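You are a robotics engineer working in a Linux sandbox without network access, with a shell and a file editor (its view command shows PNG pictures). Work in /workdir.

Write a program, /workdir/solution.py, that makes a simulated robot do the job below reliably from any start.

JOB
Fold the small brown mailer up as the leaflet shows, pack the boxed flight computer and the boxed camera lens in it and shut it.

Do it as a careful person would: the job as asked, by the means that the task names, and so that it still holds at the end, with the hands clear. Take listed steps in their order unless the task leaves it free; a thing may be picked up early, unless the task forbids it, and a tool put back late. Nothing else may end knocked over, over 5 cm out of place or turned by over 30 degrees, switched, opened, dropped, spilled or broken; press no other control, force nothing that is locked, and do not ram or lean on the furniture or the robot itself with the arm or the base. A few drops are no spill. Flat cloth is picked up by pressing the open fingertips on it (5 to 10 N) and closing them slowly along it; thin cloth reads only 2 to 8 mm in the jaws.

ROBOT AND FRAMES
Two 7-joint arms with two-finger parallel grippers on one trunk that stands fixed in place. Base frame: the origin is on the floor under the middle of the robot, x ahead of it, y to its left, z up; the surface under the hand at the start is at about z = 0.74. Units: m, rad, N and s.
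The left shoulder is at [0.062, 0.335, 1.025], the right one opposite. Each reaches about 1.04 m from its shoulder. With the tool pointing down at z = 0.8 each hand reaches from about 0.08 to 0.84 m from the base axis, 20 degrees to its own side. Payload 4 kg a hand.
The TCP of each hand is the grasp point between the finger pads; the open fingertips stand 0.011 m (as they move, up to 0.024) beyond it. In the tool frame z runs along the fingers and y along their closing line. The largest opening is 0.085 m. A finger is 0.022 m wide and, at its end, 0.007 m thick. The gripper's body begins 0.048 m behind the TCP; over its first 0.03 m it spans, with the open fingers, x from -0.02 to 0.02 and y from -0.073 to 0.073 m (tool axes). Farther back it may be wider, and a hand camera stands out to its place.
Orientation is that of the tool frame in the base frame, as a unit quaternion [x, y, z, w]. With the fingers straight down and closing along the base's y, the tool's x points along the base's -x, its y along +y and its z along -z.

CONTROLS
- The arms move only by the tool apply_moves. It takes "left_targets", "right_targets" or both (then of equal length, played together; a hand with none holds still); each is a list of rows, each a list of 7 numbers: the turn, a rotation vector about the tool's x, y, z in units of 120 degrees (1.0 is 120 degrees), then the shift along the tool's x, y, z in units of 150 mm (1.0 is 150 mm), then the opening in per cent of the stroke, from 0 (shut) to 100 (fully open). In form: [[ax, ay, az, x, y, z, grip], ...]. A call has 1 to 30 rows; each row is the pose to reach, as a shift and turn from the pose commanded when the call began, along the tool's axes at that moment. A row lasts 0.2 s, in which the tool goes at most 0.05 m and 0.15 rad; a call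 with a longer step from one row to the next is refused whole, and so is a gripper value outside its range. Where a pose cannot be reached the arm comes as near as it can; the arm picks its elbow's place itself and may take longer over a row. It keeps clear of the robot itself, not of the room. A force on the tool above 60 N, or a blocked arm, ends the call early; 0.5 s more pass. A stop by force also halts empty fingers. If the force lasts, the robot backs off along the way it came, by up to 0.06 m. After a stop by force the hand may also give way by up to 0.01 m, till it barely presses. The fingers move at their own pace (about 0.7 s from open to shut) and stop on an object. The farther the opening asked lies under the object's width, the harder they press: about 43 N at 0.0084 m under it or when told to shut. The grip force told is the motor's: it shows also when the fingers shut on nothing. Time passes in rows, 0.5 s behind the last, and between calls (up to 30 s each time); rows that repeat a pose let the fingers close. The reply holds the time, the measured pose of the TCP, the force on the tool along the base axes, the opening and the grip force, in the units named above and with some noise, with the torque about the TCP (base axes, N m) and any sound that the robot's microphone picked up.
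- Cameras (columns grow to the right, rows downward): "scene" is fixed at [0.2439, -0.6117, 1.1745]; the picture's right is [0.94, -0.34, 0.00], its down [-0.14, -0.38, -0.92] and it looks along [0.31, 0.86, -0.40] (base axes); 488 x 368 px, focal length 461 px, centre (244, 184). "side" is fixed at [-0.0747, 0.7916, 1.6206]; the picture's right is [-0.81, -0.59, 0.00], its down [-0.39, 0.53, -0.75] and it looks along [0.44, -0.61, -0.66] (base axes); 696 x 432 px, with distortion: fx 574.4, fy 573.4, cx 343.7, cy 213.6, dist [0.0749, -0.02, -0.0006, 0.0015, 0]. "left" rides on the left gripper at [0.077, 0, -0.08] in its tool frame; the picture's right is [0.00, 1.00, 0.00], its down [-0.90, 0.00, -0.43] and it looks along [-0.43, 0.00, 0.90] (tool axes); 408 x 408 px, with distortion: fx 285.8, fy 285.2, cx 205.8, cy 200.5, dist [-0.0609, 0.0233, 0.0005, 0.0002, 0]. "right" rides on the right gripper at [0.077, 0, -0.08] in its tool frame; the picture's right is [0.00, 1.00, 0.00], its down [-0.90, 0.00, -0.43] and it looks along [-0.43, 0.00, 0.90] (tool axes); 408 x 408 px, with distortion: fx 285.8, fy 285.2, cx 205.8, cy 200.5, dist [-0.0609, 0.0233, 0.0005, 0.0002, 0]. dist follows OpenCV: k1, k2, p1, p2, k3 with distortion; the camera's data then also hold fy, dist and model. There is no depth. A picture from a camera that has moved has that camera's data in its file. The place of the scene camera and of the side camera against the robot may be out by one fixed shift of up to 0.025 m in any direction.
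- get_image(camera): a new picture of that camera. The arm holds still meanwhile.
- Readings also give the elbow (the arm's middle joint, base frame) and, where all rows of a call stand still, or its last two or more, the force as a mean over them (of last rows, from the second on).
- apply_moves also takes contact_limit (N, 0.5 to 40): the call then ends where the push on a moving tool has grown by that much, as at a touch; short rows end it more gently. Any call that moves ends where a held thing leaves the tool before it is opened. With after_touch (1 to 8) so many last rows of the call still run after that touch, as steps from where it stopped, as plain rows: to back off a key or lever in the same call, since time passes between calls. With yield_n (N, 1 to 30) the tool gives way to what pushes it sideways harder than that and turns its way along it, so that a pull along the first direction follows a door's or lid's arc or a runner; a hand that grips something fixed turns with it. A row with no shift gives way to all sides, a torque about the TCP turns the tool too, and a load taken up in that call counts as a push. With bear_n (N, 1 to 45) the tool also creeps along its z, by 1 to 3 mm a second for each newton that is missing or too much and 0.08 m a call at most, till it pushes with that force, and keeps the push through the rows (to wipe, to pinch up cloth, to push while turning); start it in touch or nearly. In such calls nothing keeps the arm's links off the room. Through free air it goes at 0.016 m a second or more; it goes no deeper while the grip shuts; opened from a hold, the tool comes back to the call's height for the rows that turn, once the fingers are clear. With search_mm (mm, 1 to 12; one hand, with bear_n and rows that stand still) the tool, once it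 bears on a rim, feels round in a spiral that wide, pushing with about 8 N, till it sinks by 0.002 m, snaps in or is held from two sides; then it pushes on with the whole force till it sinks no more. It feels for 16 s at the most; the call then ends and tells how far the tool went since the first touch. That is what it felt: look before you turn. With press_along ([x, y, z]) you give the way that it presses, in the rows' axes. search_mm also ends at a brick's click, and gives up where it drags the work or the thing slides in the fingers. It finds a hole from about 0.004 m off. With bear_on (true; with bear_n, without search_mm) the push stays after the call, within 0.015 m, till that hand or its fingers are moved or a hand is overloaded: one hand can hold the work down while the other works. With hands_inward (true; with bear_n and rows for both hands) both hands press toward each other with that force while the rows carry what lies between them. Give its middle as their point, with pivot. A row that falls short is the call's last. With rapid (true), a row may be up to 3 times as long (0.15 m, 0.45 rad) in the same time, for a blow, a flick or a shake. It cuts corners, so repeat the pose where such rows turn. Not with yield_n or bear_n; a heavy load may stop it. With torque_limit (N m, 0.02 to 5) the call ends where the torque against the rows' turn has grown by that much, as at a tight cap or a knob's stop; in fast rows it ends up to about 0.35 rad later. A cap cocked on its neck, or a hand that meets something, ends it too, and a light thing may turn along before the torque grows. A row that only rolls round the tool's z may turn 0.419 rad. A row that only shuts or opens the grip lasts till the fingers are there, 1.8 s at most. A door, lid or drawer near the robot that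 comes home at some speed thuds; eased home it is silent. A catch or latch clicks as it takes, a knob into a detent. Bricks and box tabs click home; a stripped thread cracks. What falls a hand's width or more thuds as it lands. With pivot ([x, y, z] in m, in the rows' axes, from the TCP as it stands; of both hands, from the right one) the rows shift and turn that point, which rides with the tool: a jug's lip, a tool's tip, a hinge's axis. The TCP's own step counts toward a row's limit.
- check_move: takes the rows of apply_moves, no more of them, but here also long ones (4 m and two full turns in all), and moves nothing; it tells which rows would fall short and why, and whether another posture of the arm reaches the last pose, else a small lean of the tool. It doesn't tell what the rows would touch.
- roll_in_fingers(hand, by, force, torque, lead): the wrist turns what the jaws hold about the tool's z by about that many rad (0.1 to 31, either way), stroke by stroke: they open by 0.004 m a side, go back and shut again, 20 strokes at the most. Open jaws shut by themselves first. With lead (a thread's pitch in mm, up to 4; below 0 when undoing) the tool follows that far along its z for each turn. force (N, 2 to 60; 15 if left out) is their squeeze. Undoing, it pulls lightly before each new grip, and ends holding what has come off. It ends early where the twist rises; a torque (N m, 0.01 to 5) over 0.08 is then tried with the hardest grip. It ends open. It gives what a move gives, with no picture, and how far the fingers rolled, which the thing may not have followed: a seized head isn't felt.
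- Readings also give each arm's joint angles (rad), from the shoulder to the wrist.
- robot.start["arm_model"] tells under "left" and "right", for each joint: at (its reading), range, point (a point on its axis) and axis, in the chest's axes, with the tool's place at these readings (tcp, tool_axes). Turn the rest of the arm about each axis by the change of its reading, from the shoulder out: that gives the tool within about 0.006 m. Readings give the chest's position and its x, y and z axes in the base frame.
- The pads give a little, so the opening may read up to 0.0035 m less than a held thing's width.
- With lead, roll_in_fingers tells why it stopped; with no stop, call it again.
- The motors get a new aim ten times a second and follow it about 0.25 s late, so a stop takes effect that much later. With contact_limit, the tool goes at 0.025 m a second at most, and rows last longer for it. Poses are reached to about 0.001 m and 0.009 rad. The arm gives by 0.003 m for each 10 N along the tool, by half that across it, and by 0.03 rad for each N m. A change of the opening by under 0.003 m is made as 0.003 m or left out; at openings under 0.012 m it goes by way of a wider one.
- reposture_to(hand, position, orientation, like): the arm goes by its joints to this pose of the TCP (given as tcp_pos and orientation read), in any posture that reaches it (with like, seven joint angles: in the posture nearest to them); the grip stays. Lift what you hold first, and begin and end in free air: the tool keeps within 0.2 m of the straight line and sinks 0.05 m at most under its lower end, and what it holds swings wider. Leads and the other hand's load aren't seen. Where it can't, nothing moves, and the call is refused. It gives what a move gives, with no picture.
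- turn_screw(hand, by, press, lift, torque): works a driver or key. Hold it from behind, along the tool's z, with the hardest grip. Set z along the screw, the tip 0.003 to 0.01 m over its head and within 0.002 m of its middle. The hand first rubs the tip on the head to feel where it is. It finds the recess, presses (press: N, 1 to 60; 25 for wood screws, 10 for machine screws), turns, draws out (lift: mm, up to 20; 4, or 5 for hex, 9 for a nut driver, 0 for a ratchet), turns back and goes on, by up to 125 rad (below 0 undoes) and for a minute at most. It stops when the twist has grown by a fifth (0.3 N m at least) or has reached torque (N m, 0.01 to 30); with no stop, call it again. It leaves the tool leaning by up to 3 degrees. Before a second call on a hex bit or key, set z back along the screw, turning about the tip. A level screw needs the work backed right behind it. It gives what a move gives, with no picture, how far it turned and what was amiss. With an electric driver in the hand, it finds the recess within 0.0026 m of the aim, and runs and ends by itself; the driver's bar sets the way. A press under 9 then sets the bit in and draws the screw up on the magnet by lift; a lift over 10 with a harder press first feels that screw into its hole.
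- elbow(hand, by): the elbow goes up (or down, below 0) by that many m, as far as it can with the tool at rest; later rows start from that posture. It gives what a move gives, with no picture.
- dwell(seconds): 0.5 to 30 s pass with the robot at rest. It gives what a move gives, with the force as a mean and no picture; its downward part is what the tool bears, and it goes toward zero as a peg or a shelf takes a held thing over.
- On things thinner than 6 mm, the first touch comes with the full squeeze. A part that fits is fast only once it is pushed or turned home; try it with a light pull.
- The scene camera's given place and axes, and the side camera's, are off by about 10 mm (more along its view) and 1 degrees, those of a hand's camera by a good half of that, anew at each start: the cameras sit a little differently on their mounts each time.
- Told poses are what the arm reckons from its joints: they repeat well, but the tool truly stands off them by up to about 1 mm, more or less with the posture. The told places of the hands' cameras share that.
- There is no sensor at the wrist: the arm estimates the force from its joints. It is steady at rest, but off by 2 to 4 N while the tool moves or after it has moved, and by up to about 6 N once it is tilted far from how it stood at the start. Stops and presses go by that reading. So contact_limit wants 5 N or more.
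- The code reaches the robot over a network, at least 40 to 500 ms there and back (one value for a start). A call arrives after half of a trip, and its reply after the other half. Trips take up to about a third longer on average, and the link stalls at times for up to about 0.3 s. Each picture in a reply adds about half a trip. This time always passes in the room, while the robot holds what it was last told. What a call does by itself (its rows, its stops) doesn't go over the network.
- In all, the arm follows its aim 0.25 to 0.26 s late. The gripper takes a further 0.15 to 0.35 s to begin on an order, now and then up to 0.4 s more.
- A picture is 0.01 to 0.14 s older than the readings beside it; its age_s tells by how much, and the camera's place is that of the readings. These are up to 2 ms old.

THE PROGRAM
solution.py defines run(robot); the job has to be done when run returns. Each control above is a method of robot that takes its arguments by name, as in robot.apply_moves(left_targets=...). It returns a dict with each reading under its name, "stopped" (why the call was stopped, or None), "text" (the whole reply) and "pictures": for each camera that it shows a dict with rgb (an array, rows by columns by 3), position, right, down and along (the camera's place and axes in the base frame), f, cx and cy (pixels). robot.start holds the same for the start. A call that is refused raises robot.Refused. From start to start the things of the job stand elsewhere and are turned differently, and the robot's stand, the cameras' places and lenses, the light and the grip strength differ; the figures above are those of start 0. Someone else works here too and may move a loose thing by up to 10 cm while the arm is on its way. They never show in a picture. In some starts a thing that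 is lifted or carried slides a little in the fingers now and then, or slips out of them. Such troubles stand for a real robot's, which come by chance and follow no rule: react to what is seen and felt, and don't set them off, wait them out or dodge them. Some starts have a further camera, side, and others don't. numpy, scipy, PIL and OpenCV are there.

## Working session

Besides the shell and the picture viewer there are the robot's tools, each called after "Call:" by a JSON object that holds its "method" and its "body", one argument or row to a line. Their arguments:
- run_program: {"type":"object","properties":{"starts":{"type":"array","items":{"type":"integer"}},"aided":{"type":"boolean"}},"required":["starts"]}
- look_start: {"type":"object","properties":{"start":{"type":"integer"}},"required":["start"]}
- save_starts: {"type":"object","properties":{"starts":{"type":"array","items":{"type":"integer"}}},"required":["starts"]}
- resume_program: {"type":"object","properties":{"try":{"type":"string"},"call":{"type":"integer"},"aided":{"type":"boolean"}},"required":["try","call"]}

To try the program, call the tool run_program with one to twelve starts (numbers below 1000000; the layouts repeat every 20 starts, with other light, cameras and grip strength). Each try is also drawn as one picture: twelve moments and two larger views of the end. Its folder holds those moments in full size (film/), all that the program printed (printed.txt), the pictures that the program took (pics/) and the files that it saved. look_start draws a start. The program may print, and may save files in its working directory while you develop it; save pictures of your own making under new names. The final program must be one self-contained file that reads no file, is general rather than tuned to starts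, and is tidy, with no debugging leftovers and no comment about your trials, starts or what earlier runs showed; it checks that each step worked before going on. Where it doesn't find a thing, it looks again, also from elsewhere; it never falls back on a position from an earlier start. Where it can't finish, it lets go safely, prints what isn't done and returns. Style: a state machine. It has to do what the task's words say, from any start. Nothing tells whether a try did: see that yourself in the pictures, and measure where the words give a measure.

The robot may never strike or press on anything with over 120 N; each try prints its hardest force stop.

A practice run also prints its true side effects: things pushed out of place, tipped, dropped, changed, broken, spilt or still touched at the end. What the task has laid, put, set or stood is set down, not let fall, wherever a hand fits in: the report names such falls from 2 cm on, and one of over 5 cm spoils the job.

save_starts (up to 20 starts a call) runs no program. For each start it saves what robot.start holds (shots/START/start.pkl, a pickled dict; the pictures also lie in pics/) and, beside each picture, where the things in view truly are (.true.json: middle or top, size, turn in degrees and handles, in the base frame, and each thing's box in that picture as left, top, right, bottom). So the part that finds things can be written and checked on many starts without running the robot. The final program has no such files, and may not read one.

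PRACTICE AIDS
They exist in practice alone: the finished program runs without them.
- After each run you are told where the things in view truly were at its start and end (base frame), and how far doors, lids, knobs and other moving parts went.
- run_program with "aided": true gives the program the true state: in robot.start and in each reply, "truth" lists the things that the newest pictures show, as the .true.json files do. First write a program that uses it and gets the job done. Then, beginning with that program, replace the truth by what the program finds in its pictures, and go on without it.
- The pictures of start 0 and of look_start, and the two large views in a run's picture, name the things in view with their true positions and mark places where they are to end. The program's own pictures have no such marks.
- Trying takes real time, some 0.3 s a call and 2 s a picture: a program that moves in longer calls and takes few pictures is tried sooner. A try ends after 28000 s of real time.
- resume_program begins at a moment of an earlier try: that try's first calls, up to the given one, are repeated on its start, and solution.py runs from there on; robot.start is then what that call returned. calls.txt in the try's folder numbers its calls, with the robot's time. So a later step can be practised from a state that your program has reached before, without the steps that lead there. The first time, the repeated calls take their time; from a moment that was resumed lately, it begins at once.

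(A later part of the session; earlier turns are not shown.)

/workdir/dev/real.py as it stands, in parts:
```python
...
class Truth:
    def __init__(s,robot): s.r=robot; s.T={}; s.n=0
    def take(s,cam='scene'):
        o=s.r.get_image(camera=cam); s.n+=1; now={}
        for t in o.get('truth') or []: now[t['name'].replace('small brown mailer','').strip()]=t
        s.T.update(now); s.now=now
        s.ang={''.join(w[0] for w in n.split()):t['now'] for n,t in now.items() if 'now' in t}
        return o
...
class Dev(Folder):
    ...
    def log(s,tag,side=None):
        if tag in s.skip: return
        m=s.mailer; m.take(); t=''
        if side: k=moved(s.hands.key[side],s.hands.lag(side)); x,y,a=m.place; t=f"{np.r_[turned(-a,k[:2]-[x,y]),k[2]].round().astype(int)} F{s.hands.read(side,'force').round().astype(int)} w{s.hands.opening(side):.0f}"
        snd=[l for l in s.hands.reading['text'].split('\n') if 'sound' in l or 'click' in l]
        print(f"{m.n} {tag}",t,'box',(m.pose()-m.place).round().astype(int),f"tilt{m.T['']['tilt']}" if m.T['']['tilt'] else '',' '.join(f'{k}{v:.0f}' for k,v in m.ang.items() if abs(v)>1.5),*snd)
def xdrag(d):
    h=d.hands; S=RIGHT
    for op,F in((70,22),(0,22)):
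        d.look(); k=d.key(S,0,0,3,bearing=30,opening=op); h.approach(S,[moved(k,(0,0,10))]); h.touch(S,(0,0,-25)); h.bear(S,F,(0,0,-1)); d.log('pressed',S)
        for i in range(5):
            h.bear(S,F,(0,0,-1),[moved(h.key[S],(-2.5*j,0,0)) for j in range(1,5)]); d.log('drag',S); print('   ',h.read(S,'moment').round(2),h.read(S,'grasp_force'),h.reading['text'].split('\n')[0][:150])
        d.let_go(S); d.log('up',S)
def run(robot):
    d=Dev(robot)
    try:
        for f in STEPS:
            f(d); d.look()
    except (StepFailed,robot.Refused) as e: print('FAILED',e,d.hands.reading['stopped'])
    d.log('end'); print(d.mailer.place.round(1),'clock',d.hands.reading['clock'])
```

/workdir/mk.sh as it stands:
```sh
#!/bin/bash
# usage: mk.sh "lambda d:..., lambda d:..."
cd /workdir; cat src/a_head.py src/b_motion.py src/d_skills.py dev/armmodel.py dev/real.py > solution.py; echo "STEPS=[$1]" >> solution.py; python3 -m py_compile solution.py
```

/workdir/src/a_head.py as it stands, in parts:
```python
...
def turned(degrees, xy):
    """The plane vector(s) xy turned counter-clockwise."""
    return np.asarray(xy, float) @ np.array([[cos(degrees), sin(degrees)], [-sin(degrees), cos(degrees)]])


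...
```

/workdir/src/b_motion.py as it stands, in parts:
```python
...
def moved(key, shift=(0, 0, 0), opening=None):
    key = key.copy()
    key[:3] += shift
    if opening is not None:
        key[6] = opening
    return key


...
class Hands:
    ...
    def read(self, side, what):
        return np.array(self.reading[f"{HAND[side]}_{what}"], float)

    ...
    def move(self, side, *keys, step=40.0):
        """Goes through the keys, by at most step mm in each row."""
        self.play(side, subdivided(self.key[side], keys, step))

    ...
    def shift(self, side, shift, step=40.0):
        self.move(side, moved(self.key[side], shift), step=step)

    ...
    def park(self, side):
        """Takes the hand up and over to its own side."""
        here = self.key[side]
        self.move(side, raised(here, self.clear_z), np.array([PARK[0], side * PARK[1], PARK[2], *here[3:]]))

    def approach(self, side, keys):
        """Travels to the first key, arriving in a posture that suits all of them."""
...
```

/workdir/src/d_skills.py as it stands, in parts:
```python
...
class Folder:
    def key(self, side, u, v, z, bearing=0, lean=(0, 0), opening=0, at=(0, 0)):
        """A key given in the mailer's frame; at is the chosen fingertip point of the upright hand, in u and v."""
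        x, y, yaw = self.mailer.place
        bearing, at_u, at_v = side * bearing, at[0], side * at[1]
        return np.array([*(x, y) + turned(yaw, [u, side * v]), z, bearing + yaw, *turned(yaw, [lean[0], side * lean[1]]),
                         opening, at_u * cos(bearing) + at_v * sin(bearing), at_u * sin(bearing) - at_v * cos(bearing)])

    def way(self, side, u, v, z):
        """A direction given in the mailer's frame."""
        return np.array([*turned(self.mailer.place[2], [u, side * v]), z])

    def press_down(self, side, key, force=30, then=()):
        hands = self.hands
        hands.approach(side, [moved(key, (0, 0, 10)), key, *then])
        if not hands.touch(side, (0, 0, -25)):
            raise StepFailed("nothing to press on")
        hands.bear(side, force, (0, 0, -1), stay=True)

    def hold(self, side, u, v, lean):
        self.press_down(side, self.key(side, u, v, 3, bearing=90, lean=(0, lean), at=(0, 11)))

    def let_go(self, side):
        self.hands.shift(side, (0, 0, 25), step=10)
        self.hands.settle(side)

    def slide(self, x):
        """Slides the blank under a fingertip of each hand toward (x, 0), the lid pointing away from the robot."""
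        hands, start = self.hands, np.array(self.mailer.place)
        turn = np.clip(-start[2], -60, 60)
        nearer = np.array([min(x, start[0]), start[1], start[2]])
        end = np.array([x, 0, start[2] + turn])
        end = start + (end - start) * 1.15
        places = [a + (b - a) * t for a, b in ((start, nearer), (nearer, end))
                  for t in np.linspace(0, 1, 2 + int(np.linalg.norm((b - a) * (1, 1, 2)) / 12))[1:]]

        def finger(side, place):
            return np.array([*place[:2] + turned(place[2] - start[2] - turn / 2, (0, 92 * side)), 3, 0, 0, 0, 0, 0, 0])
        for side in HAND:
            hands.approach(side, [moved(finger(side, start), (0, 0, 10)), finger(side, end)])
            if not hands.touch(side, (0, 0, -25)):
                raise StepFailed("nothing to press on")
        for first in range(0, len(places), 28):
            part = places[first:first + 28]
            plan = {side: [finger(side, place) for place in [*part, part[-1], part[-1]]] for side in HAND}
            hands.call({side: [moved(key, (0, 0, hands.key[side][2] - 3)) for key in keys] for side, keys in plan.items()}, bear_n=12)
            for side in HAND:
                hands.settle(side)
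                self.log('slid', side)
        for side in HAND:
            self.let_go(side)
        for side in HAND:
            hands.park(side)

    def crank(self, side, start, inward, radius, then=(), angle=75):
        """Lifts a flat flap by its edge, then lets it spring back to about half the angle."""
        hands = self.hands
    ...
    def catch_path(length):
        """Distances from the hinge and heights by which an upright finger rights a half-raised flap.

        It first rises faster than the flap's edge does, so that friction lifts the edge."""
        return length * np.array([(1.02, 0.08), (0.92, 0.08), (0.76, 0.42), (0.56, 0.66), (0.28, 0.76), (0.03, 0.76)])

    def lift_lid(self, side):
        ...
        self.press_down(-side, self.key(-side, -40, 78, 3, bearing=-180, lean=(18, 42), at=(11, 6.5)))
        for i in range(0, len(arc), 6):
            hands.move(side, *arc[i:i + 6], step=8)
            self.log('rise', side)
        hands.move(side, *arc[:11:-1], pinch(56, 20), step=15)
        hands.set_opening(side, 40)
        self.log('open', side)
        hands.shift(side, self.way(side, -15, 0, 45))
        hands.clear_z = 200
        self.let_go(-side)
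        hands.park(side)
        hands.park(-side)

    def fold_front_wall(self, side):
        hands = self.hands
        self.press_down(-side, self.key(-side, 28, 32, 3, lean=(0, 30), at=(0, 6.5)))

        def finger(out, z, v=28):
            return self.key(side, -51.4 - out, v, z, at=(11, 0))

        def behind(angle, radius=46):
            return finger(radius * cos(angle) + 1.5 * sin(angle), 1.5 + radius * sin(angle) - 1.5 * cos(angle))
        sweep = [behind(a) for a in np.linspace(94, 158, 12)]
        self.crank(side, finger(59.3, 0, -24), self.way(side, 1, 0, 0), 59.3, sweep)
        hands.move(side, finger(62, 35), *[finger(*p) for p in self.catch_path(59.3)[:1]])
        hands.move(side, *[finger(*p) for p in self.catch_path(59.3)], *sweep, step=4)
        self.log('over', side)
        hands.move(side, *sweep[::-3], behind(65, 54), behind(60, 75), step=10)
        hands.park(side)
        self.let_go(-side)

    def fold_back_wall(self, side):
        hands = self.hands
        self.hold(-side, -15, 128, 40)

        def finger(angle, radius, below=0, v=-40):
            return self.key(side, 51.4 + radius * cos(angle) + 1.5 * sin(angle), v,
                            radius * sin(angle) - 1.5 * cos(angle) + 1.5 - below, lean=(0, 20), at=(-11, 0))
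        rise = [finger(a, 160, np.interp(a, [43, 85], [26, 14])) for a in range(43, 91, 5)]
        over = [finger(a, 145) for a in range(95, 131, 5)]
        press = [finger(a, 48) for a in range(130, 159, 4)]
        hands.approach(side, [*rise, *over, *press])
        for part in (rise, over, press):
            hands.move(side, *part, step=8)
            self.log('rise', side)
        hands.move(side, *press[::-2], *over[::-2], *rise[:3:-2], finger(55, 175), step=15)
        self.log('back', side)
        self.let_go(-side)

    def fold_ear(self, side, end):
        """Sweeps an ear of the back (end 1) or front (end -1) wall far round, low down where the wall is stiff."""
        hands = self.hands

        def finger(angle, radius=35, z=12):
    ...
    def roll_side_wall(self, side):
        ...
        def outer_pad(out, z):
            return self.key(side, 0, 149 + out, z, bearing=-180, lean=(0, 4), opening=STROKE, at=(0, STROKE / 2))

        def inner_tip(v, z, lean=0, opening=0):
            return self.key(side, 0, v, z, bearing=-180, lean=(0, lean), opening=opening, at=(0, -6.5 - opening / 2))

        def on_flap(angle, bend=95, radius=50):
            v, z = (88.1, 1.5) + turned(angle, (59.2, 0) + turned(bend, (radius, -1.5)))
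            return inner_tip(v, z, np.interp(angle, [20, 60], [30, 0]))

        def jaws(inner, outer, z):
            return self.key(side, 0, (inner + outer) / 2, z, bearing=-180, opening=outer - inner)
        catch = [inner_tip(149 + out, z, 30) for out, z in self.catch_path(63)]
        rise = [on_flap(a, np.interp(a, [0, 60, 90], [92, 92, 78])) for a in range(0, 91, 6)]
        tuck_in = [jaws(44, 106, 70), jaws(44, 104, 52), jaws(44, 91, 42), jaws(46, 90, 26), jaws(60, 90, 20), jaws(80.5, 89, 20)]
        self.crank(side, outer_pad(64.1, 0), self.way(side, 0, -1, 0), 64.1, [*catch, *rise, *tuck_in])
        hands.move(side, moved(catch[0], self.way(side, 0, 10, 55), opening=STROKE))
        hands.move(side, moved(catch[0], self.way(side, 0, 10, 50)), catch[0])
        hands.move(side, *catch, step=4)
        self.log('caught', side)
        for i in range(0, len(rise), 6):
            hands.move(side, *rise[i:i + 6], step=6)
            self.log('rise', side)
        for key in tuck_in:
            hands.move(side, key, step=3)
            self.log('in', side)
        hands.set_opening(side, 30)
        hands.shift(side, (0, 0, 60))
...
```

```bash
cd /workdir; sed -i "s/    skip=()/    skip=('push',)/" dev/real.py; python3 - <<'EOF'
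s=open('src/d_skills.py').read()
s=s.replace("        hands.approach(side, [*rise, *over, *press])\n","        hands.approach(side, [moved(rise[0], self.way(side, 22, 0, 0)), *rise, *over, *press])\n")
s=s.replace("        self.log('back', side)\n        self.let_go(-side)\n\n    def fold_ear","        self.log('back', side)\n        hands.clear_z = 230\n        hands.park(side)\n        self.let_go(-side)\n        hands.park(-side)\n\n    def fold_ear")
s=s.replace("        hands.park(side)\n        self.let_go(-side)\n\n    def fold_back_wall","        self.log('back', side)\n        hands.park(side)\n        self.let_go(-side)\n\n    def fold_back_wall")
s=s.replace("        self.press_down(-side, self.key(-side, 28, 32","        hands.clear_z = 200\n        self.press_down(-side, self.key(-side, 28, 32")
s=s.replace("        self.hold(-side, -15, 128, 40)","        hands.clear_z = 200\n        self.hold(-side, -15, 128, 40)")
open('src/d_skills.py','w').write(s)
EOF
./mk.sh "lambda d:d.fold_front_wall(RIGHT),lambda d:d.fold_back_wall(RIGHT)"; tail -2 runs/021_start6/calls.txt
```

```text
77 181.0 s get_image
78 181.6 s get_image
```

Call:
{"method": "resume_program", "body": {
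  "try": "021_start6",
  "call": 77,
  "aided": true
}}

```text
start 6: the program ran to its end; ended at 298 s after 48 calls; force stops 0; side effects: none; picture: runs/022_start6/film.png
truly, at the start (base frame, m): small brown mailer middle [0.428, 0.009, 0.741], turned -82.0 degrees; boxed flight computer middle [0.388, 0.304, 0.748], turned -28.0 degrees; small brown mailer inside top [0.432, 0.01, 0.743], turned -82.0 degrees; boxed camera lens middle [0.397, -0.291, 0.748], turned 134.0 degrees; small brown mailer right inner wall middle [0.453, -0.172, 0.741], turned to -0.0 degrees (shut 90.0, open 0.0); small brown mailer right wall top middle [0.448, -0.14, 0.741], turned to -0.0 degrees (shut 90.0, open 0.0); small brown mailer right back ear middle [0.521, -0.086, 0.741], turned to 0.0 degrees (shut 90.0, open 0.0); small brown mailer right outer wall middle [0.444, -0.108, 0.741], turned to -0.0 degrees (shut 90.0, open 0.0); small brown mailer right lid wing middle [0.6, -0.067, 0.741], turned to 0.0 degrees (shut 90.0, open 0.0); small brown mailer right front ear middle [0.364, -0.108, 0.741], turned to -0.0 degrees (shut 90.0, open 0.0); small brown mailer back wall middle [0.508, 0.02, 0.741], turned to -0.0 degrees (shut 90.0, open 0.0); small brown mailer left inner wall middle [0.404, 0.191, 0.741], turned to -0.0 degrees (shut 90.0, open 0.0); small brown mailer left wall top middle [0.408, 0.159, 0.741], turned to -0.0 degrees (shut 90.0, open 0.0); small brown mailer lid middle [0.587, 0.031, 0.741], turned to -0.0 degrees (shut 90.0, open 0.0); small brown mailer left outer wall middle [0.412, 0.126, 0.741], turned to -0.0 degrees (shut 90.0, open 0.0); small brown mailer left back ear middle [0.493, 0.127, 0.741], turned to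 0.0 degrees (shut 90.0, open 0.0)
truly, at the end (base frame, m): small brown mailer middle [0.476, 0.001, 0.742], turned -89.0 degrees; boxed flight computer middle [0.388, 0.304, 0.748], turned -28.0 degrees; small brown mailer inside top [0.48, 0.001, 0.743], turned -89.0 degrees; boxed camera lens middle [0.397, -0.291, 0.748], turned 134.0 degrees; small brown mailer right lid wing middle [0.547, -0.097, 0.849], turned to 0.1 degrees (shut 90.0, open 0.0); small brown mailer left lid wing middle [0.543, 0.1, 0.849], turned to 0.5 degrees (shut 90.0, open 0.0); small brown mailer right inner wall middle [0.479, -0.182, 0.742], turned to 0.0 degrees (shut 90.0, open 0.0); small brown mailer left inner wall middle [0.472, 0.183, 0.742], turned to -0.0 degrees (shut 90.0, open 0.0); small brown mailer right wall top middle [0.479, -0.15, 0.742], turned to 0.2 degrees (shut 90.0, open 0.0); small brown mailer left wall top middle [0.473, 0.151, 0.742], turned to 1.1 degrees (shut 90.0, open 0.0); small brown mailer right front ear middle [0.417, -0.108, 0.768], turned to -7.8 degrees (shut 90.0, open 0.0); small brown mailer left front ear middle [0.413, 0.107, 0.768], turned to -7.8 degrees (shut 90.0, open 0.0); small brown mailer right back ear middle [0.536, -0.106, 0.769], turned to -4.9 degrees (shut 90.0, open 0.0); small brown mailer right outer wall middle [0.478, -0.117, 0.741], turned to -0.0 degrees (shut 90.0, open 0.0); small brown mailer left back ear middle [0.532, 0.109, 0.769], turned to -4.9 degrees (shut 90.0, open 0.0); small brown mailer left outer wall middle [0.474, 0.119, 0.741], turned to -0.0 degrees (shut 90.0, open 0.0)
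truly, parts that move: small brown mailer right inner wall turns from 90 (shut) to 0 (open) degrees: -0 at the start, -0 to 0.1 on the way, 0 at the end; small brown mailer right wall top turns from 90 (shut) to 0 (open) degrees: -0 at the start, -0 to 0.3 on the way, 0.2 at the end; small brown mailer right back ear turns from 90 (shut) to 0 (open) degrees: 0 at the start, -12 to 0.1 on the way, -4.9 at the end; small brown mailer right outer wall turns from 90 (shut) to 0 (open) degrees: -0 at the start, -0 to 0.2 on the way, -0 at the end; small brown mailer right lid wing turns from 90 (shut) to 0 (open) degrees: 0 at the start, 0 to 0.1 on the way, 0.1 at the end; small brown mailer right front ear turns from 90 (shut) to 0 (open) degrees: -0 at the start, -20.9 to -0 on the way, -7.8 at the end; small brown mailer back wall turns from 90 (shut) to 0 (open) degrees: -0 at the start, -0.1 to 143.2 on the way, 79.7 at the end; small brown mailer left inner wall turns from 90 (shut) to 0 (open) degrees: -0 at the start, -0 to -0 on the way, -0 at the end
   right approach 0.07 0.67
2 crank [-102   24   12] F[-12  -5   0] w0 box [ 5 -2  0]  fw12 bw43
3 crank [-95  24  27] F[-12  -2   3] w0 box [ 7 -2  0]  fw27 bw43
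4 crank [-85  24  42] F[-12  -4   7] w0 box [ 7 -2  0]  bw43 fw44
5 crank [-70  24  54] F[-9 -5 12] w0 box [ 7 -2  0]  bw43 fw64
6 crank [-52  24  59] F[-4 -4  9] w0 box [ 8 -2  0]  bw43 fw82
7 released [-107   24   36] F[ 1 -2  1] w0 box [ 7 -2  0]  bw43 fw41
8 over [-10 -27  27] F[-7 -5 16] w0 box [ 7 -2  0]  fw144 bw43 rfe-21 lfe-21
9 back [-90 -28  65] F[ 1 -1  2] w0 box [ 7 -2  0]  bw43 fw78 lfe-8 rfe-8
11 rise [ 58  40 148] F[1 0 0] w0 box [0 0 0]  tf31 lfe-8 l4 fw78 bw86
12 rise [-40  40 113] F[ 2 -1  2] w0 box [0 0 0]  lfe-8 tf31 l6 fw78 bw127 rfe-8
13 rise [15 40 32] F[ 6 -4 19] w0 box [0 0 0]  bw143 lbe-12 lfe-8 fw78 tf31 rbe-12
14 back [153  40 143] F[0 0 2] w0 box [ 0 -1  0]  lfe-8 lbe-5 tf31 fw78 bw80
16 end  box [0 0 0]  rfe-8 lfe-8 rbe-5 lbe-5
[476.    1.    1.3] clock 296.5
```

```bash
cd /workdir; tail -2 runs/022*/calls.txt
```

```text
124 297.0 s get_image
125 297.6 s get_image
```

```bash
cd /workdir; sed -i "s/    skip=('push',)/    skip=('push','crank')/" dev/real.py; sed -i "s/def press_down(self, side, key, force=30/def press_down(self, side, key, force=38/" src/d_skills.py
python3 - <<'EOF'
s=open('/workdir/dev/real.py').read()
s=s.replace("m=s.mailer; m.take(); t=''","m=s.mailer; m.take(s.cam); t=''").replace("    skip=(","    cam='scene'\n    skip=(")
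s=s.replace("        s.ang={''.join(w[0] for w in n.split()):t['now'] for n,t in now.items() if 'now' in t}","        s.ang=dict(sorted((''.join(w[0] for w in n.split()),t['now']) for n,t in now.items() if 'now' in t))")
a=s.index("def xdrag"); b=s.index("def run(robot)")
s=s[:a]+s[b:]
open('/workdir/dev/real.py','w').write(s)
EOF
./mk.sh "lambda d:d.hold(RIGHT,0,50,40),lambda d:d.fold_ear(LEFT,1),lambda d:d.fold_ear(LEFT,-1),lambda d:d.roll_side_wall(LEFT)"
```

```text
(no output)
```

Call:
{"method": "resume_program", "body": {
  "try": "022_start6",
  "call": 124,
  "aided": true
}}

```text
start 6: the program ran to its end; ended at 399 s after 39 calls; force stops 0; side effects: returns box is still touched; returns box left inner is still touched; picture: runs/023_start6/film.png
truly, at the start (base frame, m): small brown mailer middle [0.428, 0.009, 0.741], turned -82.0 degrees; boxed flight computer middle [0.388, 0.304, 0.748], turned -28.0 degrees; small brown mailer inside top [0.432, 0.01, 0.743], turned -82.0 degrees; boxed camera lens middle [0.397, -0.291, 0.748], turned 134.0 degrees; small brown mailer right inner wall middle [0.453, -0.172, 0.741], turned to -0.0 degrees (shut 90.0, open 0.0); small brown mailer right wall top middle [0.448, -0.14, 0.741], turned to -0.0 degrees (shut 90.0, open 0.0); small brown mailer right back ear middle [0.521, -0.086, 0.741], turned to 0.0 degrees (shut 90.0, open 0.0); small brown mailer right outer wall middle [0.444, -0.108, 0.741], turned to -0.0 degrees (shut 90.0, open 0.0); small brown mailer right lid wing middle [0.6, -0.067, 0.741], turned to 0.0 degrees (shut 90.0, open 0.0); small brown mailer right front ear middle [0.364, -0.108, 0.741], turned to -0.0 degrees (shut 90.0, open 0.0); small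 brown mailer back wall middle [0.508, 0.02, 0.741], turned to -0.0 degrees (shut 90.0, open 0.0); small brown mailer left inner wall middle [0.404, 0.191, 0.741], turned to -0.0 degrees (shut 90.0, open 0.0); small brown mailer left wall top middle [0.408, 0.159, 0.741], turned to -0.0 degrees (shut 90.0, open 0.0); small brown mailer lid middle [0.587, 0.031, 0.741], turned to -0.0 degrees (shut 90.0, open 0.0); small brown mailer left outer wall middle [0.412, 0.126, 0.741], turned to -0.0 degrees (shut 90.0, open 0.0); small brown mailer left back ear middle [0.493, 0.127, 0.741], turned to 0.0 degrees (shut 90.0, open 0.0)
truly, at the end (base frame, m): small brown mailer middle [0.477, 0.002, 0.741], turned -89.0 degrees; boxed flight computer middle [0.388, 0.304, 0.748], turned -28.0 degrees; small brown mailer inside top [0.481, 0.002, 0.743], turned -89.0 degrees; boxed camera lens middle [0.397, -0.291, 0.748], turned 134.0 degrees; small brown mailer left back ear middle [0.513, 0.091, 0.775], turned to 80.4 degrees (shut 90.0, open 0.0); small brown mailer left inner wall middle [0.474, 0.153, 0.771], turned to 89.2 degrees (shut 90.0, open 0.0); small brown mailer left front ear middle [0.435, 0.091, 0.775], turned to 77.0 degrees (shut 90.0, open 0.0); small brown mailer left outer wall middle [0.474, 0.12, 0.741], turned to -0.0 degrees (shut 90.0, open 0.0); small brown mailer right outer wall middle [0.48, -0.116, 0.742], turned to 0.2 degrees (shut 90.0, open 0.0); small brown mailer left wall top middle [0.474, 0.153, 0.742], turned to 6.4 degrees (shut 90.0, open 0.0); small brown mailer right front ear middle [0.416, -0.107, 0.767], turned to -7.7 degrees (shut 90.0, open 0.0); small brown mailer right back ear middle [0.541, -0.104, 0.768], turned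 to -4.8 degrees (shut 90.0, open 0.0); small brown mailer front wall middle [0.416, 0.0, 0.769], turned to 71.0 degrees (shut 90.0, open 0.0); small brown mailer back wall middle [0.537, 0.003, 0.77], turned to 73.5 degrees (shut 90.0, open 0.0); small brown mailer left lid wing middle [0.556, 0.102, 0.846], turned to 0.5 degrees (shut 90.0, open 0.0); small brown mailer right wall top middle [0.481, -0.149, 0.742], turned to 0.2 degrees (shut 90.0, open 0.0)
truly, parts that move: small brown mailer right inner wall turns from 90 (shut) to 0 (open) degrees: -0 at the start, -0 to 0.1 on the way, 0 at the end; small brown mailer right wall top turns from 90 (shut) to 0 (open) degrees: -0 at the start, -0 to 0.3 on the way, 0.2 at the end; small brown mailer right back ear turns from 90 (shut) to 0 (open) degrees: 0 at the start, -12 to 0 on the way, -4.8 at the end; small brown mailer right outer wall turns from 90 (shut) to 0 (open) degrees: -0 at the start, -0 to 0.2 on the way, 0.2 at the end; small brown mailer right lid wing turns from 90 (shut) to 0 (open) degrees: 0 at the start, 0 to 0.1 on the way, -0 at the end; small brown mailer right front ear turns from 90 (shut) to 0 (open) degrees: -0 at the start, -20.9 to -0 on the way, -7.7 at the end; small brown mailer back wall turns from 90 (shut) to 0 (open) degrees: -0 at the start, -0 to 143.2 on the way, 73.5 at the end; small brown mailer left inner wall turns from 90 (shut) to 0 (open) degrees: -0 at the start, -0 to 90.3 on the way, 89.2 at the end
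   left approach 0.24 1.42
3 ear [ 50 123  12] F[ 1 -2 -1] w0 box [0 0 0]  bw82 fw78 lbe25 rbe-5 rfe-8
4 ear [18 91 12] F[ 2 -2 -1] w0 box [0 0 0]  bw81 fw78 lbe90 lfe-8 rbe-5 rfe-8
5 ear [26 60 12] F[ 0 -1  1] w0 box [0 0 0]  bw74 fw78 lbe146 lfe-8 rbe-5 rfe-8
6 back [ 35 134  20] F[ 1 -2  1] w0 box [1 1 0]  bw74 fw78 lbe80 lfe-8 rbe-5 rfe-8
   left approach 1.11 1.11
8 ear [-50 122  13] F[-1 -2  0] w0 box [0 0 0]  bw74 fw79 lbe80 lfe27 rbe-5 rfe-8
9 ear [-19  92  12] F[1 0 1] w0 box [0 0 0]  bw74 fw77 lbe80 lfe88 rbe-5 rfe-8
10 ear [-26  59  13] F[2 1 0] w0 box [0 0 0]  bw74 fw71 lbe80 lfe144 rbe-5 rfe-8
11 back [-35 133  21] F[ 1 -2 -1] w0 box [0 0 0]  bw74 fw71 lbe80 lfe77 rbe-5 rfe-8
   left approach 0.31 6.91
FAILED the finger slipped off the flap None
13 end  box [0 0 0]  bw74 fw71 lbe80 lfe77 liw90 lwt6 rbe-5 rfe-8
[477.    2.    1.3] clock 397.9
```

```bash
cd /workdir; tail -2 runs/023*/calls.txt
```

```text
162 397.9 s apply_moves
163 398.3 s get_image
```

```bash
cd /workdir; tail -16 runs/023*/calls.txt | tr '\n' ';'; python3 - <<'EOF'
s=open('src/d_skills.py').read()
s=s.replace("self.crank(side, outer_pad(64.1, 0), self.way(side, 0, -1, 0), 64.1,","self.crank(side, outer_pad(59.1, 0), self.way(side, 0, -1, 0), 59.1,")
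s=s.replace("self.key(side, 0, 149 + out, z,","self.key(side, 0, 154 + out, z,")
s=s.replace("inner_tip(149 + out, z, 30) for out, z in self.catch_path(63)]","inner_tip(154 + out, z, 30) for out, z in self.catch_path(59.1)]")
s=s.replace("turned(angle, (59.2, 0) + turned(bend, (radius, -1.5)))","turned(angle, (65.7, 1) + turned(bend, (radius, -1.5)))").replace("bend=95, radius=50","bend=95, radius=46")
open('src/d_skills.py','w').write(s)
EOF
./mk.sh "lambda d:d.roll_side_wall(LEFT)"
```

```text
148 355.6 s get_image;149 358.5 s apply_moves;150 358.9 s get_image;151 359.6 s get_image;152 363.8 s apply_moves;153 373.5 s reposture_to;154 377.2 s apply_moves;155 379.5 s apply_moves;156 381.4 s apply_moves;157 383.1 s apply_moves;158 386.0 s apply_moves;159 389.1 s apply_moves;160 392.0 s apply_moves;161 395.0 s apply_moves;162 397.9 s apply_moves;163 398.3 s get_image;
```

Call:
{"method": "resume_program", "body": {
  "try": "023_start6",
  "call": 151,
  "aided": true
}}

```text
start 6: the program ran to its end; ended at 445 s after 41 calls; force stops 0; side effects: returns box is still touched; picture: runs/024_start6/film.png
truly, at the start (base frame, m): small brown mailer middle [0.428, 0.009, 0.741], turned -82.0 degrees; boxed flight computer middle [0.388, 0.304, 0.748], turned -28.0 degrees; small brown mailer inside top [0.432, 0.01, 0.743], turned -82.0 degrees; boxed camera lens middle [0.397, -0.291, 0.748], turned 134.0 degrees; small brown mailer right inner wall middle [0.453, -0.172, 0.741], turned to -0.0 degrees (shut 90.0, open 0.0); small brown mailer right wall top middle [0.448, -0.14, 0.741], turned to -0.0 degrees (shut 90.0, open 0.0); small brown mailer right back ear middle [0.521, -0.086, 0.741], turned to 0.0 degrees (shut 90.0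, open 0.0); small brown mailer right outer wall middle [0.444, -0.108, 0.741], turned to -0.0 degrees (shut 90.0, open 0.0); small brown mailer right lid wing middle [0.6, -0.067, 0.741], turned to 0.0 degrees (shut 90.0, open 0.0); small brown mailer right front ear middle [0.364, -0.108, 0.741], turned to -0.0 degrees (shut 90.0, open 0.0); small brown mailer back wall middle [0.508, 0.02, 0.741], turned to -0.0 degrees (shut 90.0, open 0.0); small brown mailer left inner wall middle [0.404, 0.191, 0.741], turned to -0.0 degrees (shut 90.0, open 0.0); small brown mailer left wall top middle [0.408, 0.159, 0.741], turned to -0.0 degrees (shut 90.0, open 0.0); small brown mailer lid middle [0.587, 0.031, 0.741], turned to -0.0 degrees (shut 90.0, open 0.0); small brown mailer left outer wall middle [0.412, 0.126, 0.741], turned to -0.0 degrees (shut 90.0, open 0.0); small brown mailer left back ear middle [0.493, 0.127, 0.741], turned to 0.0 degrees (shut 90.0, open 0.0)
truly, at the end (base frame, m): small brown mailer middle [0.478, 0.002, 0.741], turned -89.0 degrees; boxed flight computer middle [0.388, 0.304, 0.748], turned -28.0 degrees; small brown mailer inside top [0.482, 0.002, 0.743], turned -89.0 degrees; boxed camera lens middle [0.397, -0.291, 0.748], turned 134.0 degrees; small brown mailer right outer wall middle [0.481, -0.116, 0.742], turned to 0.3 degrees (shut 90.0, open 0.0); small brown mailer left lid wing middle [0.547, 0.102, 0.849], turned to 0.4 degrees (shut 90.0, open 0.0); small brown mailer right back ear middle [0.539, -0.104, 0.769], turned to -4.7 degrees (shut 90.0, open 0.0); small brown mailer right front ear middle [0.417, -0.106, 0.767], turned to -7.7 degrees (shut 90.0, open 0.0); small brown mailer back wall middle [0.535, 0.003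, 0.771], turned to 79.0 degrees (shut 90.0, open 0.0); small brown mailer left front ear middle [0.435, 0.096, 0.774], turned to 65.0 degrees (shut 90.0, open 0.0); small brown mailer left back ear middle [0.512, 0.097, 0.773], turned to 65.8 degrees (shut 90.0, open 0.0); small brown mailer front wall middle [0.417, 0.001, 0.769], turned to 72.1 degrees (shut 90.0, open 0.0); small brown mailer right wall top middle [0.481, -0.149, 0.742], turned to 0.2 degrees (shut 90.0, open 0.0); small brown mailer left outer wall middle [0.475, 0.12, 0.748], turned to 11.8 degrees (shut 90.0, open 0.0); small brown mailer left inner wall middle [0.474, 0.171, 0.779], turned to 45.7 degrees (shut 90.0, open 0.0); small brown mailer lid middle [0.549, 0.004, 0.849], turned to 1.0 degrees (shut 90.0, open 0.0)
truly, parts that move: small brown mailer right inner wall turns from 90 (shut) to 0 (open) degrees: -0 at the start, -0 to -0 on the way, 0 at the end; small brown mailer right wall top turns from 90 (shut) to 0 (open) degrees: -0 at the start, -0 to 0.2 on the way, 0.2 at the end; small brown mailer right back ear turns from 90 (shut) to 0 (open) degrees: 0 at the start, -4.9 to 0 on the way, -4.7 at the end; small brown mailer right outer wall turns from 90 (shut) to 0 (open) degrees: -0 at the start, -0 to 0.3 on the way, 0.3 at the end; small brown mailer right lid wing turns from 90 (shut) to 0 (open) degrees: 0 at the start, 0 to 0.1 on the way, 0 at the end; small brown mailer right front ear turns from 90 (shut) to 0 (open) degrees: -0 at the start, -7.8 to -0 on the way, -7.7 at the end; small brown mailer back wall turns from 90 (shut) to 0 (open) degrees: -0 at the start, -0 to 82.1 on the way, 79 at the end; small brown mailer left inner wall turns from 90 (shut)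 to 0 (open) degrees: -0 at the start, -0 to 81.4 on the way, 45.7 at the end
   left approach 0.31 7.36
2 released [ -1 210  39] F[ 0 -1  0] w85 box [0 0 0]  bw74 fw72 lbe78 lfe77 liw40 rbe-5 rfe-8
3 caught [ -1 155  45] F[1 1 1] w0 box [0 0 0]  bw74 fw72 lbe78 lfe77 liw78 low4 lwt9 rbe-5 rfe-8
4 rise [ -1 121  75] F[0 1 1] w0 box [0 0 0]  bw74 fw72 lbe78 lfe77 liw81 low29 lwt10 rbe-5 rfe-8
5 rise [-1 72 82] F[-1  0  1] w0 box [0 0 0]  bw74 fw72 lbe78 lfe77 liw46 low12 rbe-5 rfe-8
6 rise [-1 42 78] F[0 0 1] w0 box [0 0 0]  bw74 fw72 lbe78 lfe77 low12 rbe-5 rfe-8
7 in [ 0 75 70] F[-1  0  0] w62 box [1 0 0]  bw74 fw72 lbe78 lfe77 liw46 low12 rbe-5 rfe-8
8 in [ 0 74 52] F[ 0 -1  1] w59 box [1 0 0]  bw74 fw72 lbe78 lfe77 liw46 low12 rbe-5 rfe-8
9 in [ 0 67 42] F[ 0 -1  1] w47 box [1 0 0]  bw74 fw72 lbe78 lfe77 liw46 low12 rbe-5 rfe-8
10 in [-1 68 27] F[0 0 1] w44 box [1 0 0]  bw74 fw72 lbe78 lfe74 liw46 low12 rbe-5 rfe-8
11 in [-3 75 21] F[-5  1  3] w31 box [1 0 0]  bw80 fw72 lbe78 lfe72 liw46 low12 rbe-5 rfe-8
12 in [-3 84 20] F[-6  0  4] w9 box [1 0 0]  bw80 fw72 lbe80 lfe72 liw46 low12 rbe-5 rfe-8
13 out [-1 84 81] F[-1 -1  0] w30 box [1 0 0]  bw79 fw72 lbe66 lfe65 liw46 low12 rbe-5 rfe-8
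15 end  box [0 0 0]  bw79 fw72 lbe66 lfe65 liw46 low12 rbe-5 rfe-8
[478.    2.    1.3] clock 442.5
```

```bash
cd /workdir; tail -2 runs/024*/calls.txt
```

```text
191 443.6 s get_image
192 444.2 s get_image
```

```bash
cd /workdir; ls runs/024_start6/pics | head -30 | tr '\n' ' '; python3 - <<'EOF'
import cv2,glob,numpy as np
fs=sorted(glob.glob('/workdir/runs/024_start6/pics/*scene.png'))[-15:]
ims=[cv2.imread(f) for f in fs[1:7]]
cv2.imwrite('/tmp/a.png',np.vstack([np.hstack(ims[:3]),np.hstack(ims[3:])]))
EOF
```

```text
190_scene.json 190_scene.png 191_scene.json 191_scene.png 206_scene.json 206_scene.png 210_scene.json 210_scene.png 212_scene.json 212_scene.png 214_scene.json 214_scene.png 216_scene.json 216_scene.png 218_scene.json 218_scene.png 220_scene.json 220_scene.png 222_scene.json 222_scene.png 224_scene.json 224_scene.png 226_scene.json 226_scene.png 228_scene.json 228_scene.png 231_scene.json 231_scene.png 232_scene.json 232_scene.png 
```

View /tmp/a.png

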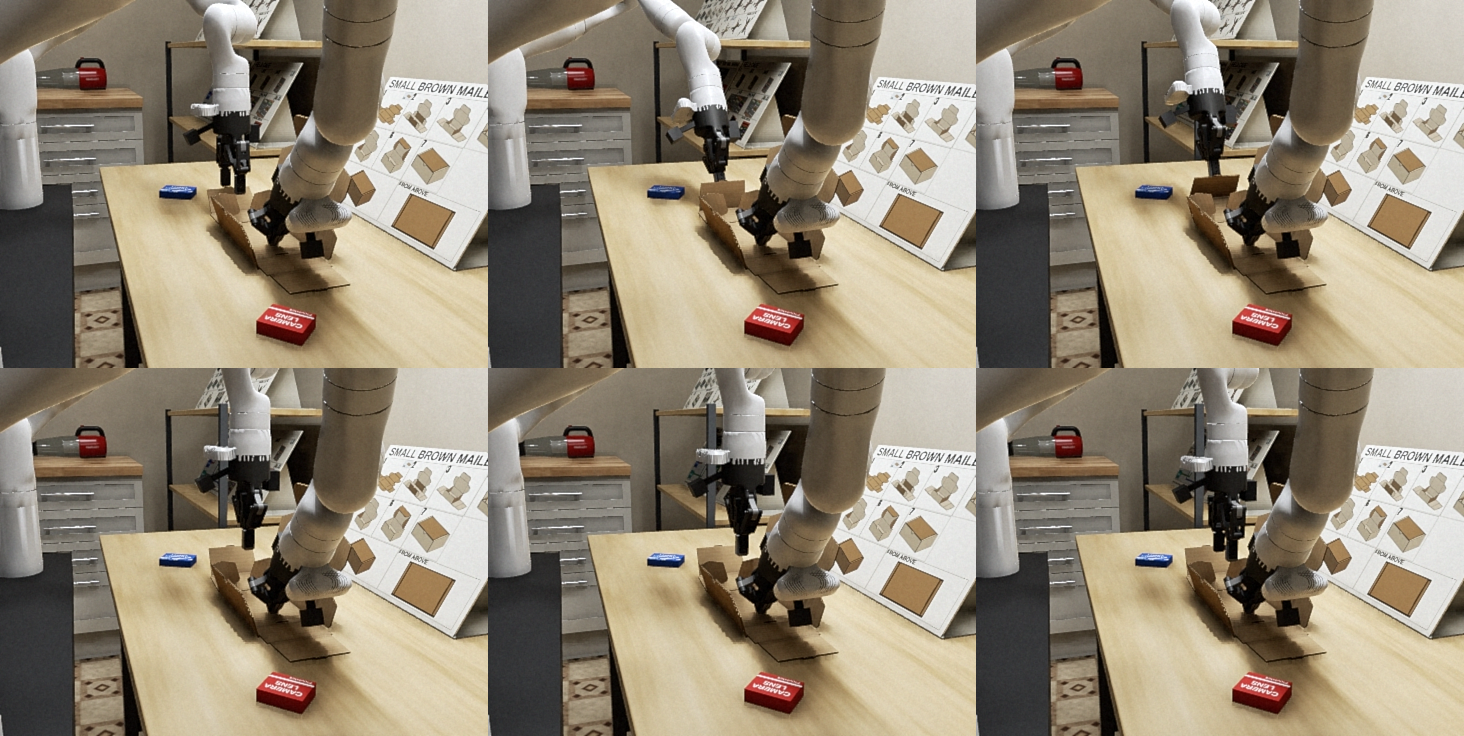

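```bash
cd /workdir; python3 - <<'EOF'
s=open('src/d_skills.py').read()
a=s.index("        def on_flap("); b=s.index("        self.crank(side, outer_pad(59.1")
s=s[:a]+'''        def on_flap(angle, bend=66):
            v, z = (88.1, 1.5) + turned(angle, (65.7, 1) + turned(bend, (39, -1.5)))
            return inner_tip(v, z, np.interp(angle, [0, 55], [56, 14]))
        catch = [inner_tip(225, 30, 56), on_flap(0, 45), on_flap(0, 55)]
        rise = [on_flap(a) for a in range(0, 91, 6)]
        tuck_in = [inner_tip(47, 82, 14, 56), inner_tip(42, 62, 14, 54), inner_tip(40, 48, 6, 46), inner_tip(41, 32, 0, 43),
                   inner_tip(53, 22, 0, 30), inner_tip(65, 20, 0, 18), inner_tip(74, 20, 0, 8.5)]
'''+s[b:]
a=s.index("        hands.move(side, moved(catch[0], self.way(side, 0, 10, 55)"); b=s.index("        self.log('caught'")
s=s[:a]+'''        hands.shift(side, self.way(side, 0, 10, 45))
        hands.move(side, moved(catch[0], (0, 0, 45)), catch[0])
        hands.move(side, *catch, step=5)
'''+s[b:]
open('src/d_skills.py','w').write(s)
EOF
./mk.sh "lambda d:d.roll_side_wall(LEFT)"
```

```text
(no output)
```

Call:
{"method": "resume_program", "body": {
  "try": "023_start6",
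  "call": 151,
  "aided": true
}}

```text
start 6: the program ran to its end; ended at 442 s after 43 calls; force stops 0; side effects: returns box is still touched; picture: runs/025_start6/film.png
truly, at the start (base frame, m): small brown mailer middle [0.428, 0.009, 0.741], turned -82.0 degrees; boxed flight computer middle [0.388, 0.304, 0.748], turned -28.0 degrees; small brown mailer inside top [0.432, 0.01, 0.743], turned -82.0 degrees; boxed camera lens middle [0.397, -0.291, 0.748], turned 134.0 degrees; small brown mailer right inner wall middle [0.453, -0.172, 0.741], turned to -0.0 degrees (shut 90.0, open 0.0); small brown mailer right wall top middle [0.448, -0.14, 0.741], turned to -0.0 degrees (shut 90.0, open 0.0); small brown mailer right back ear middle [0.521, -0.086, 0.741], turned to 0.0 degrees (shut 90.0, open 0.0); small brown mailer right outer wall middle [0.444, -0.108, 0.741], turned to -0.0 degrees (shut 90.0, open 0.0); small brown mailer right lid wing middle [0.6, -0.067, 0.741], turned to 0.0 degrees (shut 90.0, open 0.0); small brown mailer right front ear middle [0.364, -0.108, 0.741], turned to -0.0 degrees (shut 90.0, open 0.0); small brown mailer back wall middle [0.508, 0.02, 0.741], turned to -0.0 degrees (shut 90.0, open 0.0); small brown mailer left inner wall middle [0.404, 0.191, 0.741], turned to -0.0 degrees (shut 90.0, open 0.0); small brown mailer left wall top middle [0.408, 0.159, 0.741], turned to -0.0 degrees (shut 90.0, open 0.0); small brown mailer lid middle [0.587, 0.031, 0.741], turned to -0.0 degrees (shut 90.0, open 0.0); small brown mailer left outer wall middle [0.412, 0.126, 0.741], turned to -0.0 degrees (shut 90.0, open 0.0); small brown mailer left back ear middle [0.493, 0.127, 0.741], turned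 to 0.0 degrees (shut 90.0, open 0.0)
truly, at the end (base frame, m): small brown mailer middle [0.478, 0.002, 0.741], turned -89.0 degrees; boxed flight computer middle [0.388, 0.304, 0.748], turned -28.0 degrees; small brown mailer inside top [0.482, 0.002, 0.743], turned -89.0 degrees; boxed camera lens middle [0.397, -0.291, 0.748], turned 134.0 degrees; small brown mailer right outer wall middle [0.48, -0.116, 0.742], turned to 0.2 degrees (shut 90.0, open 0.0); small brown mailer left lid wing middle [0.547, 0.102, 0.849], turned to 0.4 degrees (shut 90.0, open 0.0); small brown mailer right back ear middle [0.539, -0.104, 0.769], turned to -4.7 degrees (shut 90.0, open 0.0); small brown mailer back wall middle [0.535, 0.003, 0.771], turned to 79.9 degrees (shut 90.0, open 0.0); small brown mailer left front ear middle [0.436, 0.096, 0.774], turned to 64.0 degrees (shut 90.0, open 0.0); small brown mailer right front ear middle [0.417, -0.106, 0.767], turned to -7.7 degrees (shut 90.0, open 0.0); small brown mailer left back ear middle [0.513, 0.097, 0.773], turned to 66.7 degrees (shut 90.0, open 0.0); small brown mailer front wall middle [0.418, 0.001, 0.769], turned to 72.0 degrees (shut 90.0, open 0.0); small brown mailer right wall top middle [0.481, -0.149, 0.742], turned to 0.2 degrees (shut 90.0, open 0.0); small brown mailer left outer wall middle [0.476, 0.12, 0.742], turned to 0.2 degrees (shut 90.0, open 0.0); small brown mailer lid middle [0.549, 0.004, 0.849], turned to 0.2 degrees (shut 90.0, open 0.0); small brown mailer right lid wing middle [0.551, -0.095, 0.849], turned to -1.4 degrees (shut 90.0, open 0.0)
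truly, parts that move: small brown mailer right inner wall turns from 90 (shut) to 0 (open) degrees: -0 at the start, -0 to -0 on the way, 0 at the end; small brown mailer right wall top turns from 90 (shut) to 0 (open) degrees: -0 at the start, -0 to 0.2 on the way, 0.2 at the end; small brown mailer right back ear turns from 90 (shut) to 0 (open) degrees: 0 at the start, -4.8 to 0 on the way, -4.7 at the end; small brown mailer right outer wall turns from 90 (shut) to 0 (open) degrees: -0 at the start, -0 to 0.2 on the way, 0.2 at the end; small brown mailer right lid wing turns from 90 (shut) to 0 (open) degrees: 0 at the start, -1.4 to 0 on the way, -1.4 at the end; small brown mailer right front ear turns from 90 (shut) to 0 (open) degrees: -0 at the start, -7.7 to -0 on the way, -7.7 at the end; small brown mailer back wall turns from 90 (shut) to 0 (open) degrees: -0 at the start, -0 to 83.9 on the way, 79.9 at the end; small brown mailer left inner wall turns from 90 (shut) to 0 (open) degrees: -0 at the start, -0 to 84 on the way, 41.1 at the end
   left approach 0.9 5.19
2 released [ -1 210  37] F[ 0 -1  0] w85 box [0 0 0]  bw74 fw72 lbe78 lfe77 liw41 rbe-5 rfe-8
3 caught [  1 177  34] F[-1  0 -1] w0 box [0 0 0]  bw74 fw72 lbe78 lfe77 liw49 low4 lwt3 rbe-5 rfe-8
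4 rise [  1 142  74] F[1 0 0] w0 box [0 0 0]  bw74 fw72 lbe78 lfe77 liw76 low15 lwt9 rbe-5 rfe-8
5 rise [ 1 88 92] F[-1 -1  1] w0 box [0 0 0]  bw74 fw72 lbe78 lfe77 liw41 rbe-5 rfe-8
6 rise [ 0 52 85] F[1 0 1] w0 box [0 0 0]  bw74 fw72 lbe78 lfe77 rbe-5 rfe-8
7 in [ 1 47 82] F[ 0 -1  1] w57 box [0 0 0]  bw74 fw72 lbe78 lfe77 liw41 rbe-5 rfe-8
8 in [ 0 42 63] F[0 0 1] w54 box [0 0 0]  bw74 fw72 lbe78 lfe77 liw41 rbe-5 rfe-8
9 in [ 0 40 48] F[1 0 0] w46 box [1 0 0]  bw74 fw72 lbe78 lfe77 liw41 rbe-5 rfe-8
10 in [ 1 41 32] F[0 1 2] w43 box [1 0 0]  bw74 fw72 lbe78 lfe77 liw41 rbe-5 rfe-8
11 in [-3 53 23] F[-6  1  6] w30 box [1 0 0]  bw84 fw72 lbe80 lfe73 liw41 rbe-5 rfe-8
12 in [-3 65 21] F[-7  0  6] w18 box [1 0 0]  bw84 fw72 lbe80 lfe73 liw41 rbe-5 rfe-8
13 in [-3 73 21] F[-6  1  5] w9 box [1 0 0]  bw83 fw72 lbe81 lfe73 liw41 rbe-5 rfe-8
14 out [ 1 74 80] F[0 1 0] w30 box [1 0 0]  bw80 fw72 lbe67 lfe64 rbe-5 rfe-8
16 end  box [0 0 0]  bw80 fw72 lbe67 lfe64 rbe-5 rfe-8
[478.   2.   1.] clock 440.0
```

```bash
cd /workdir; tail -2 runs/025*/calls.txt
```

```text
193 441.1 s get_image
194 441.7 s get_image
```

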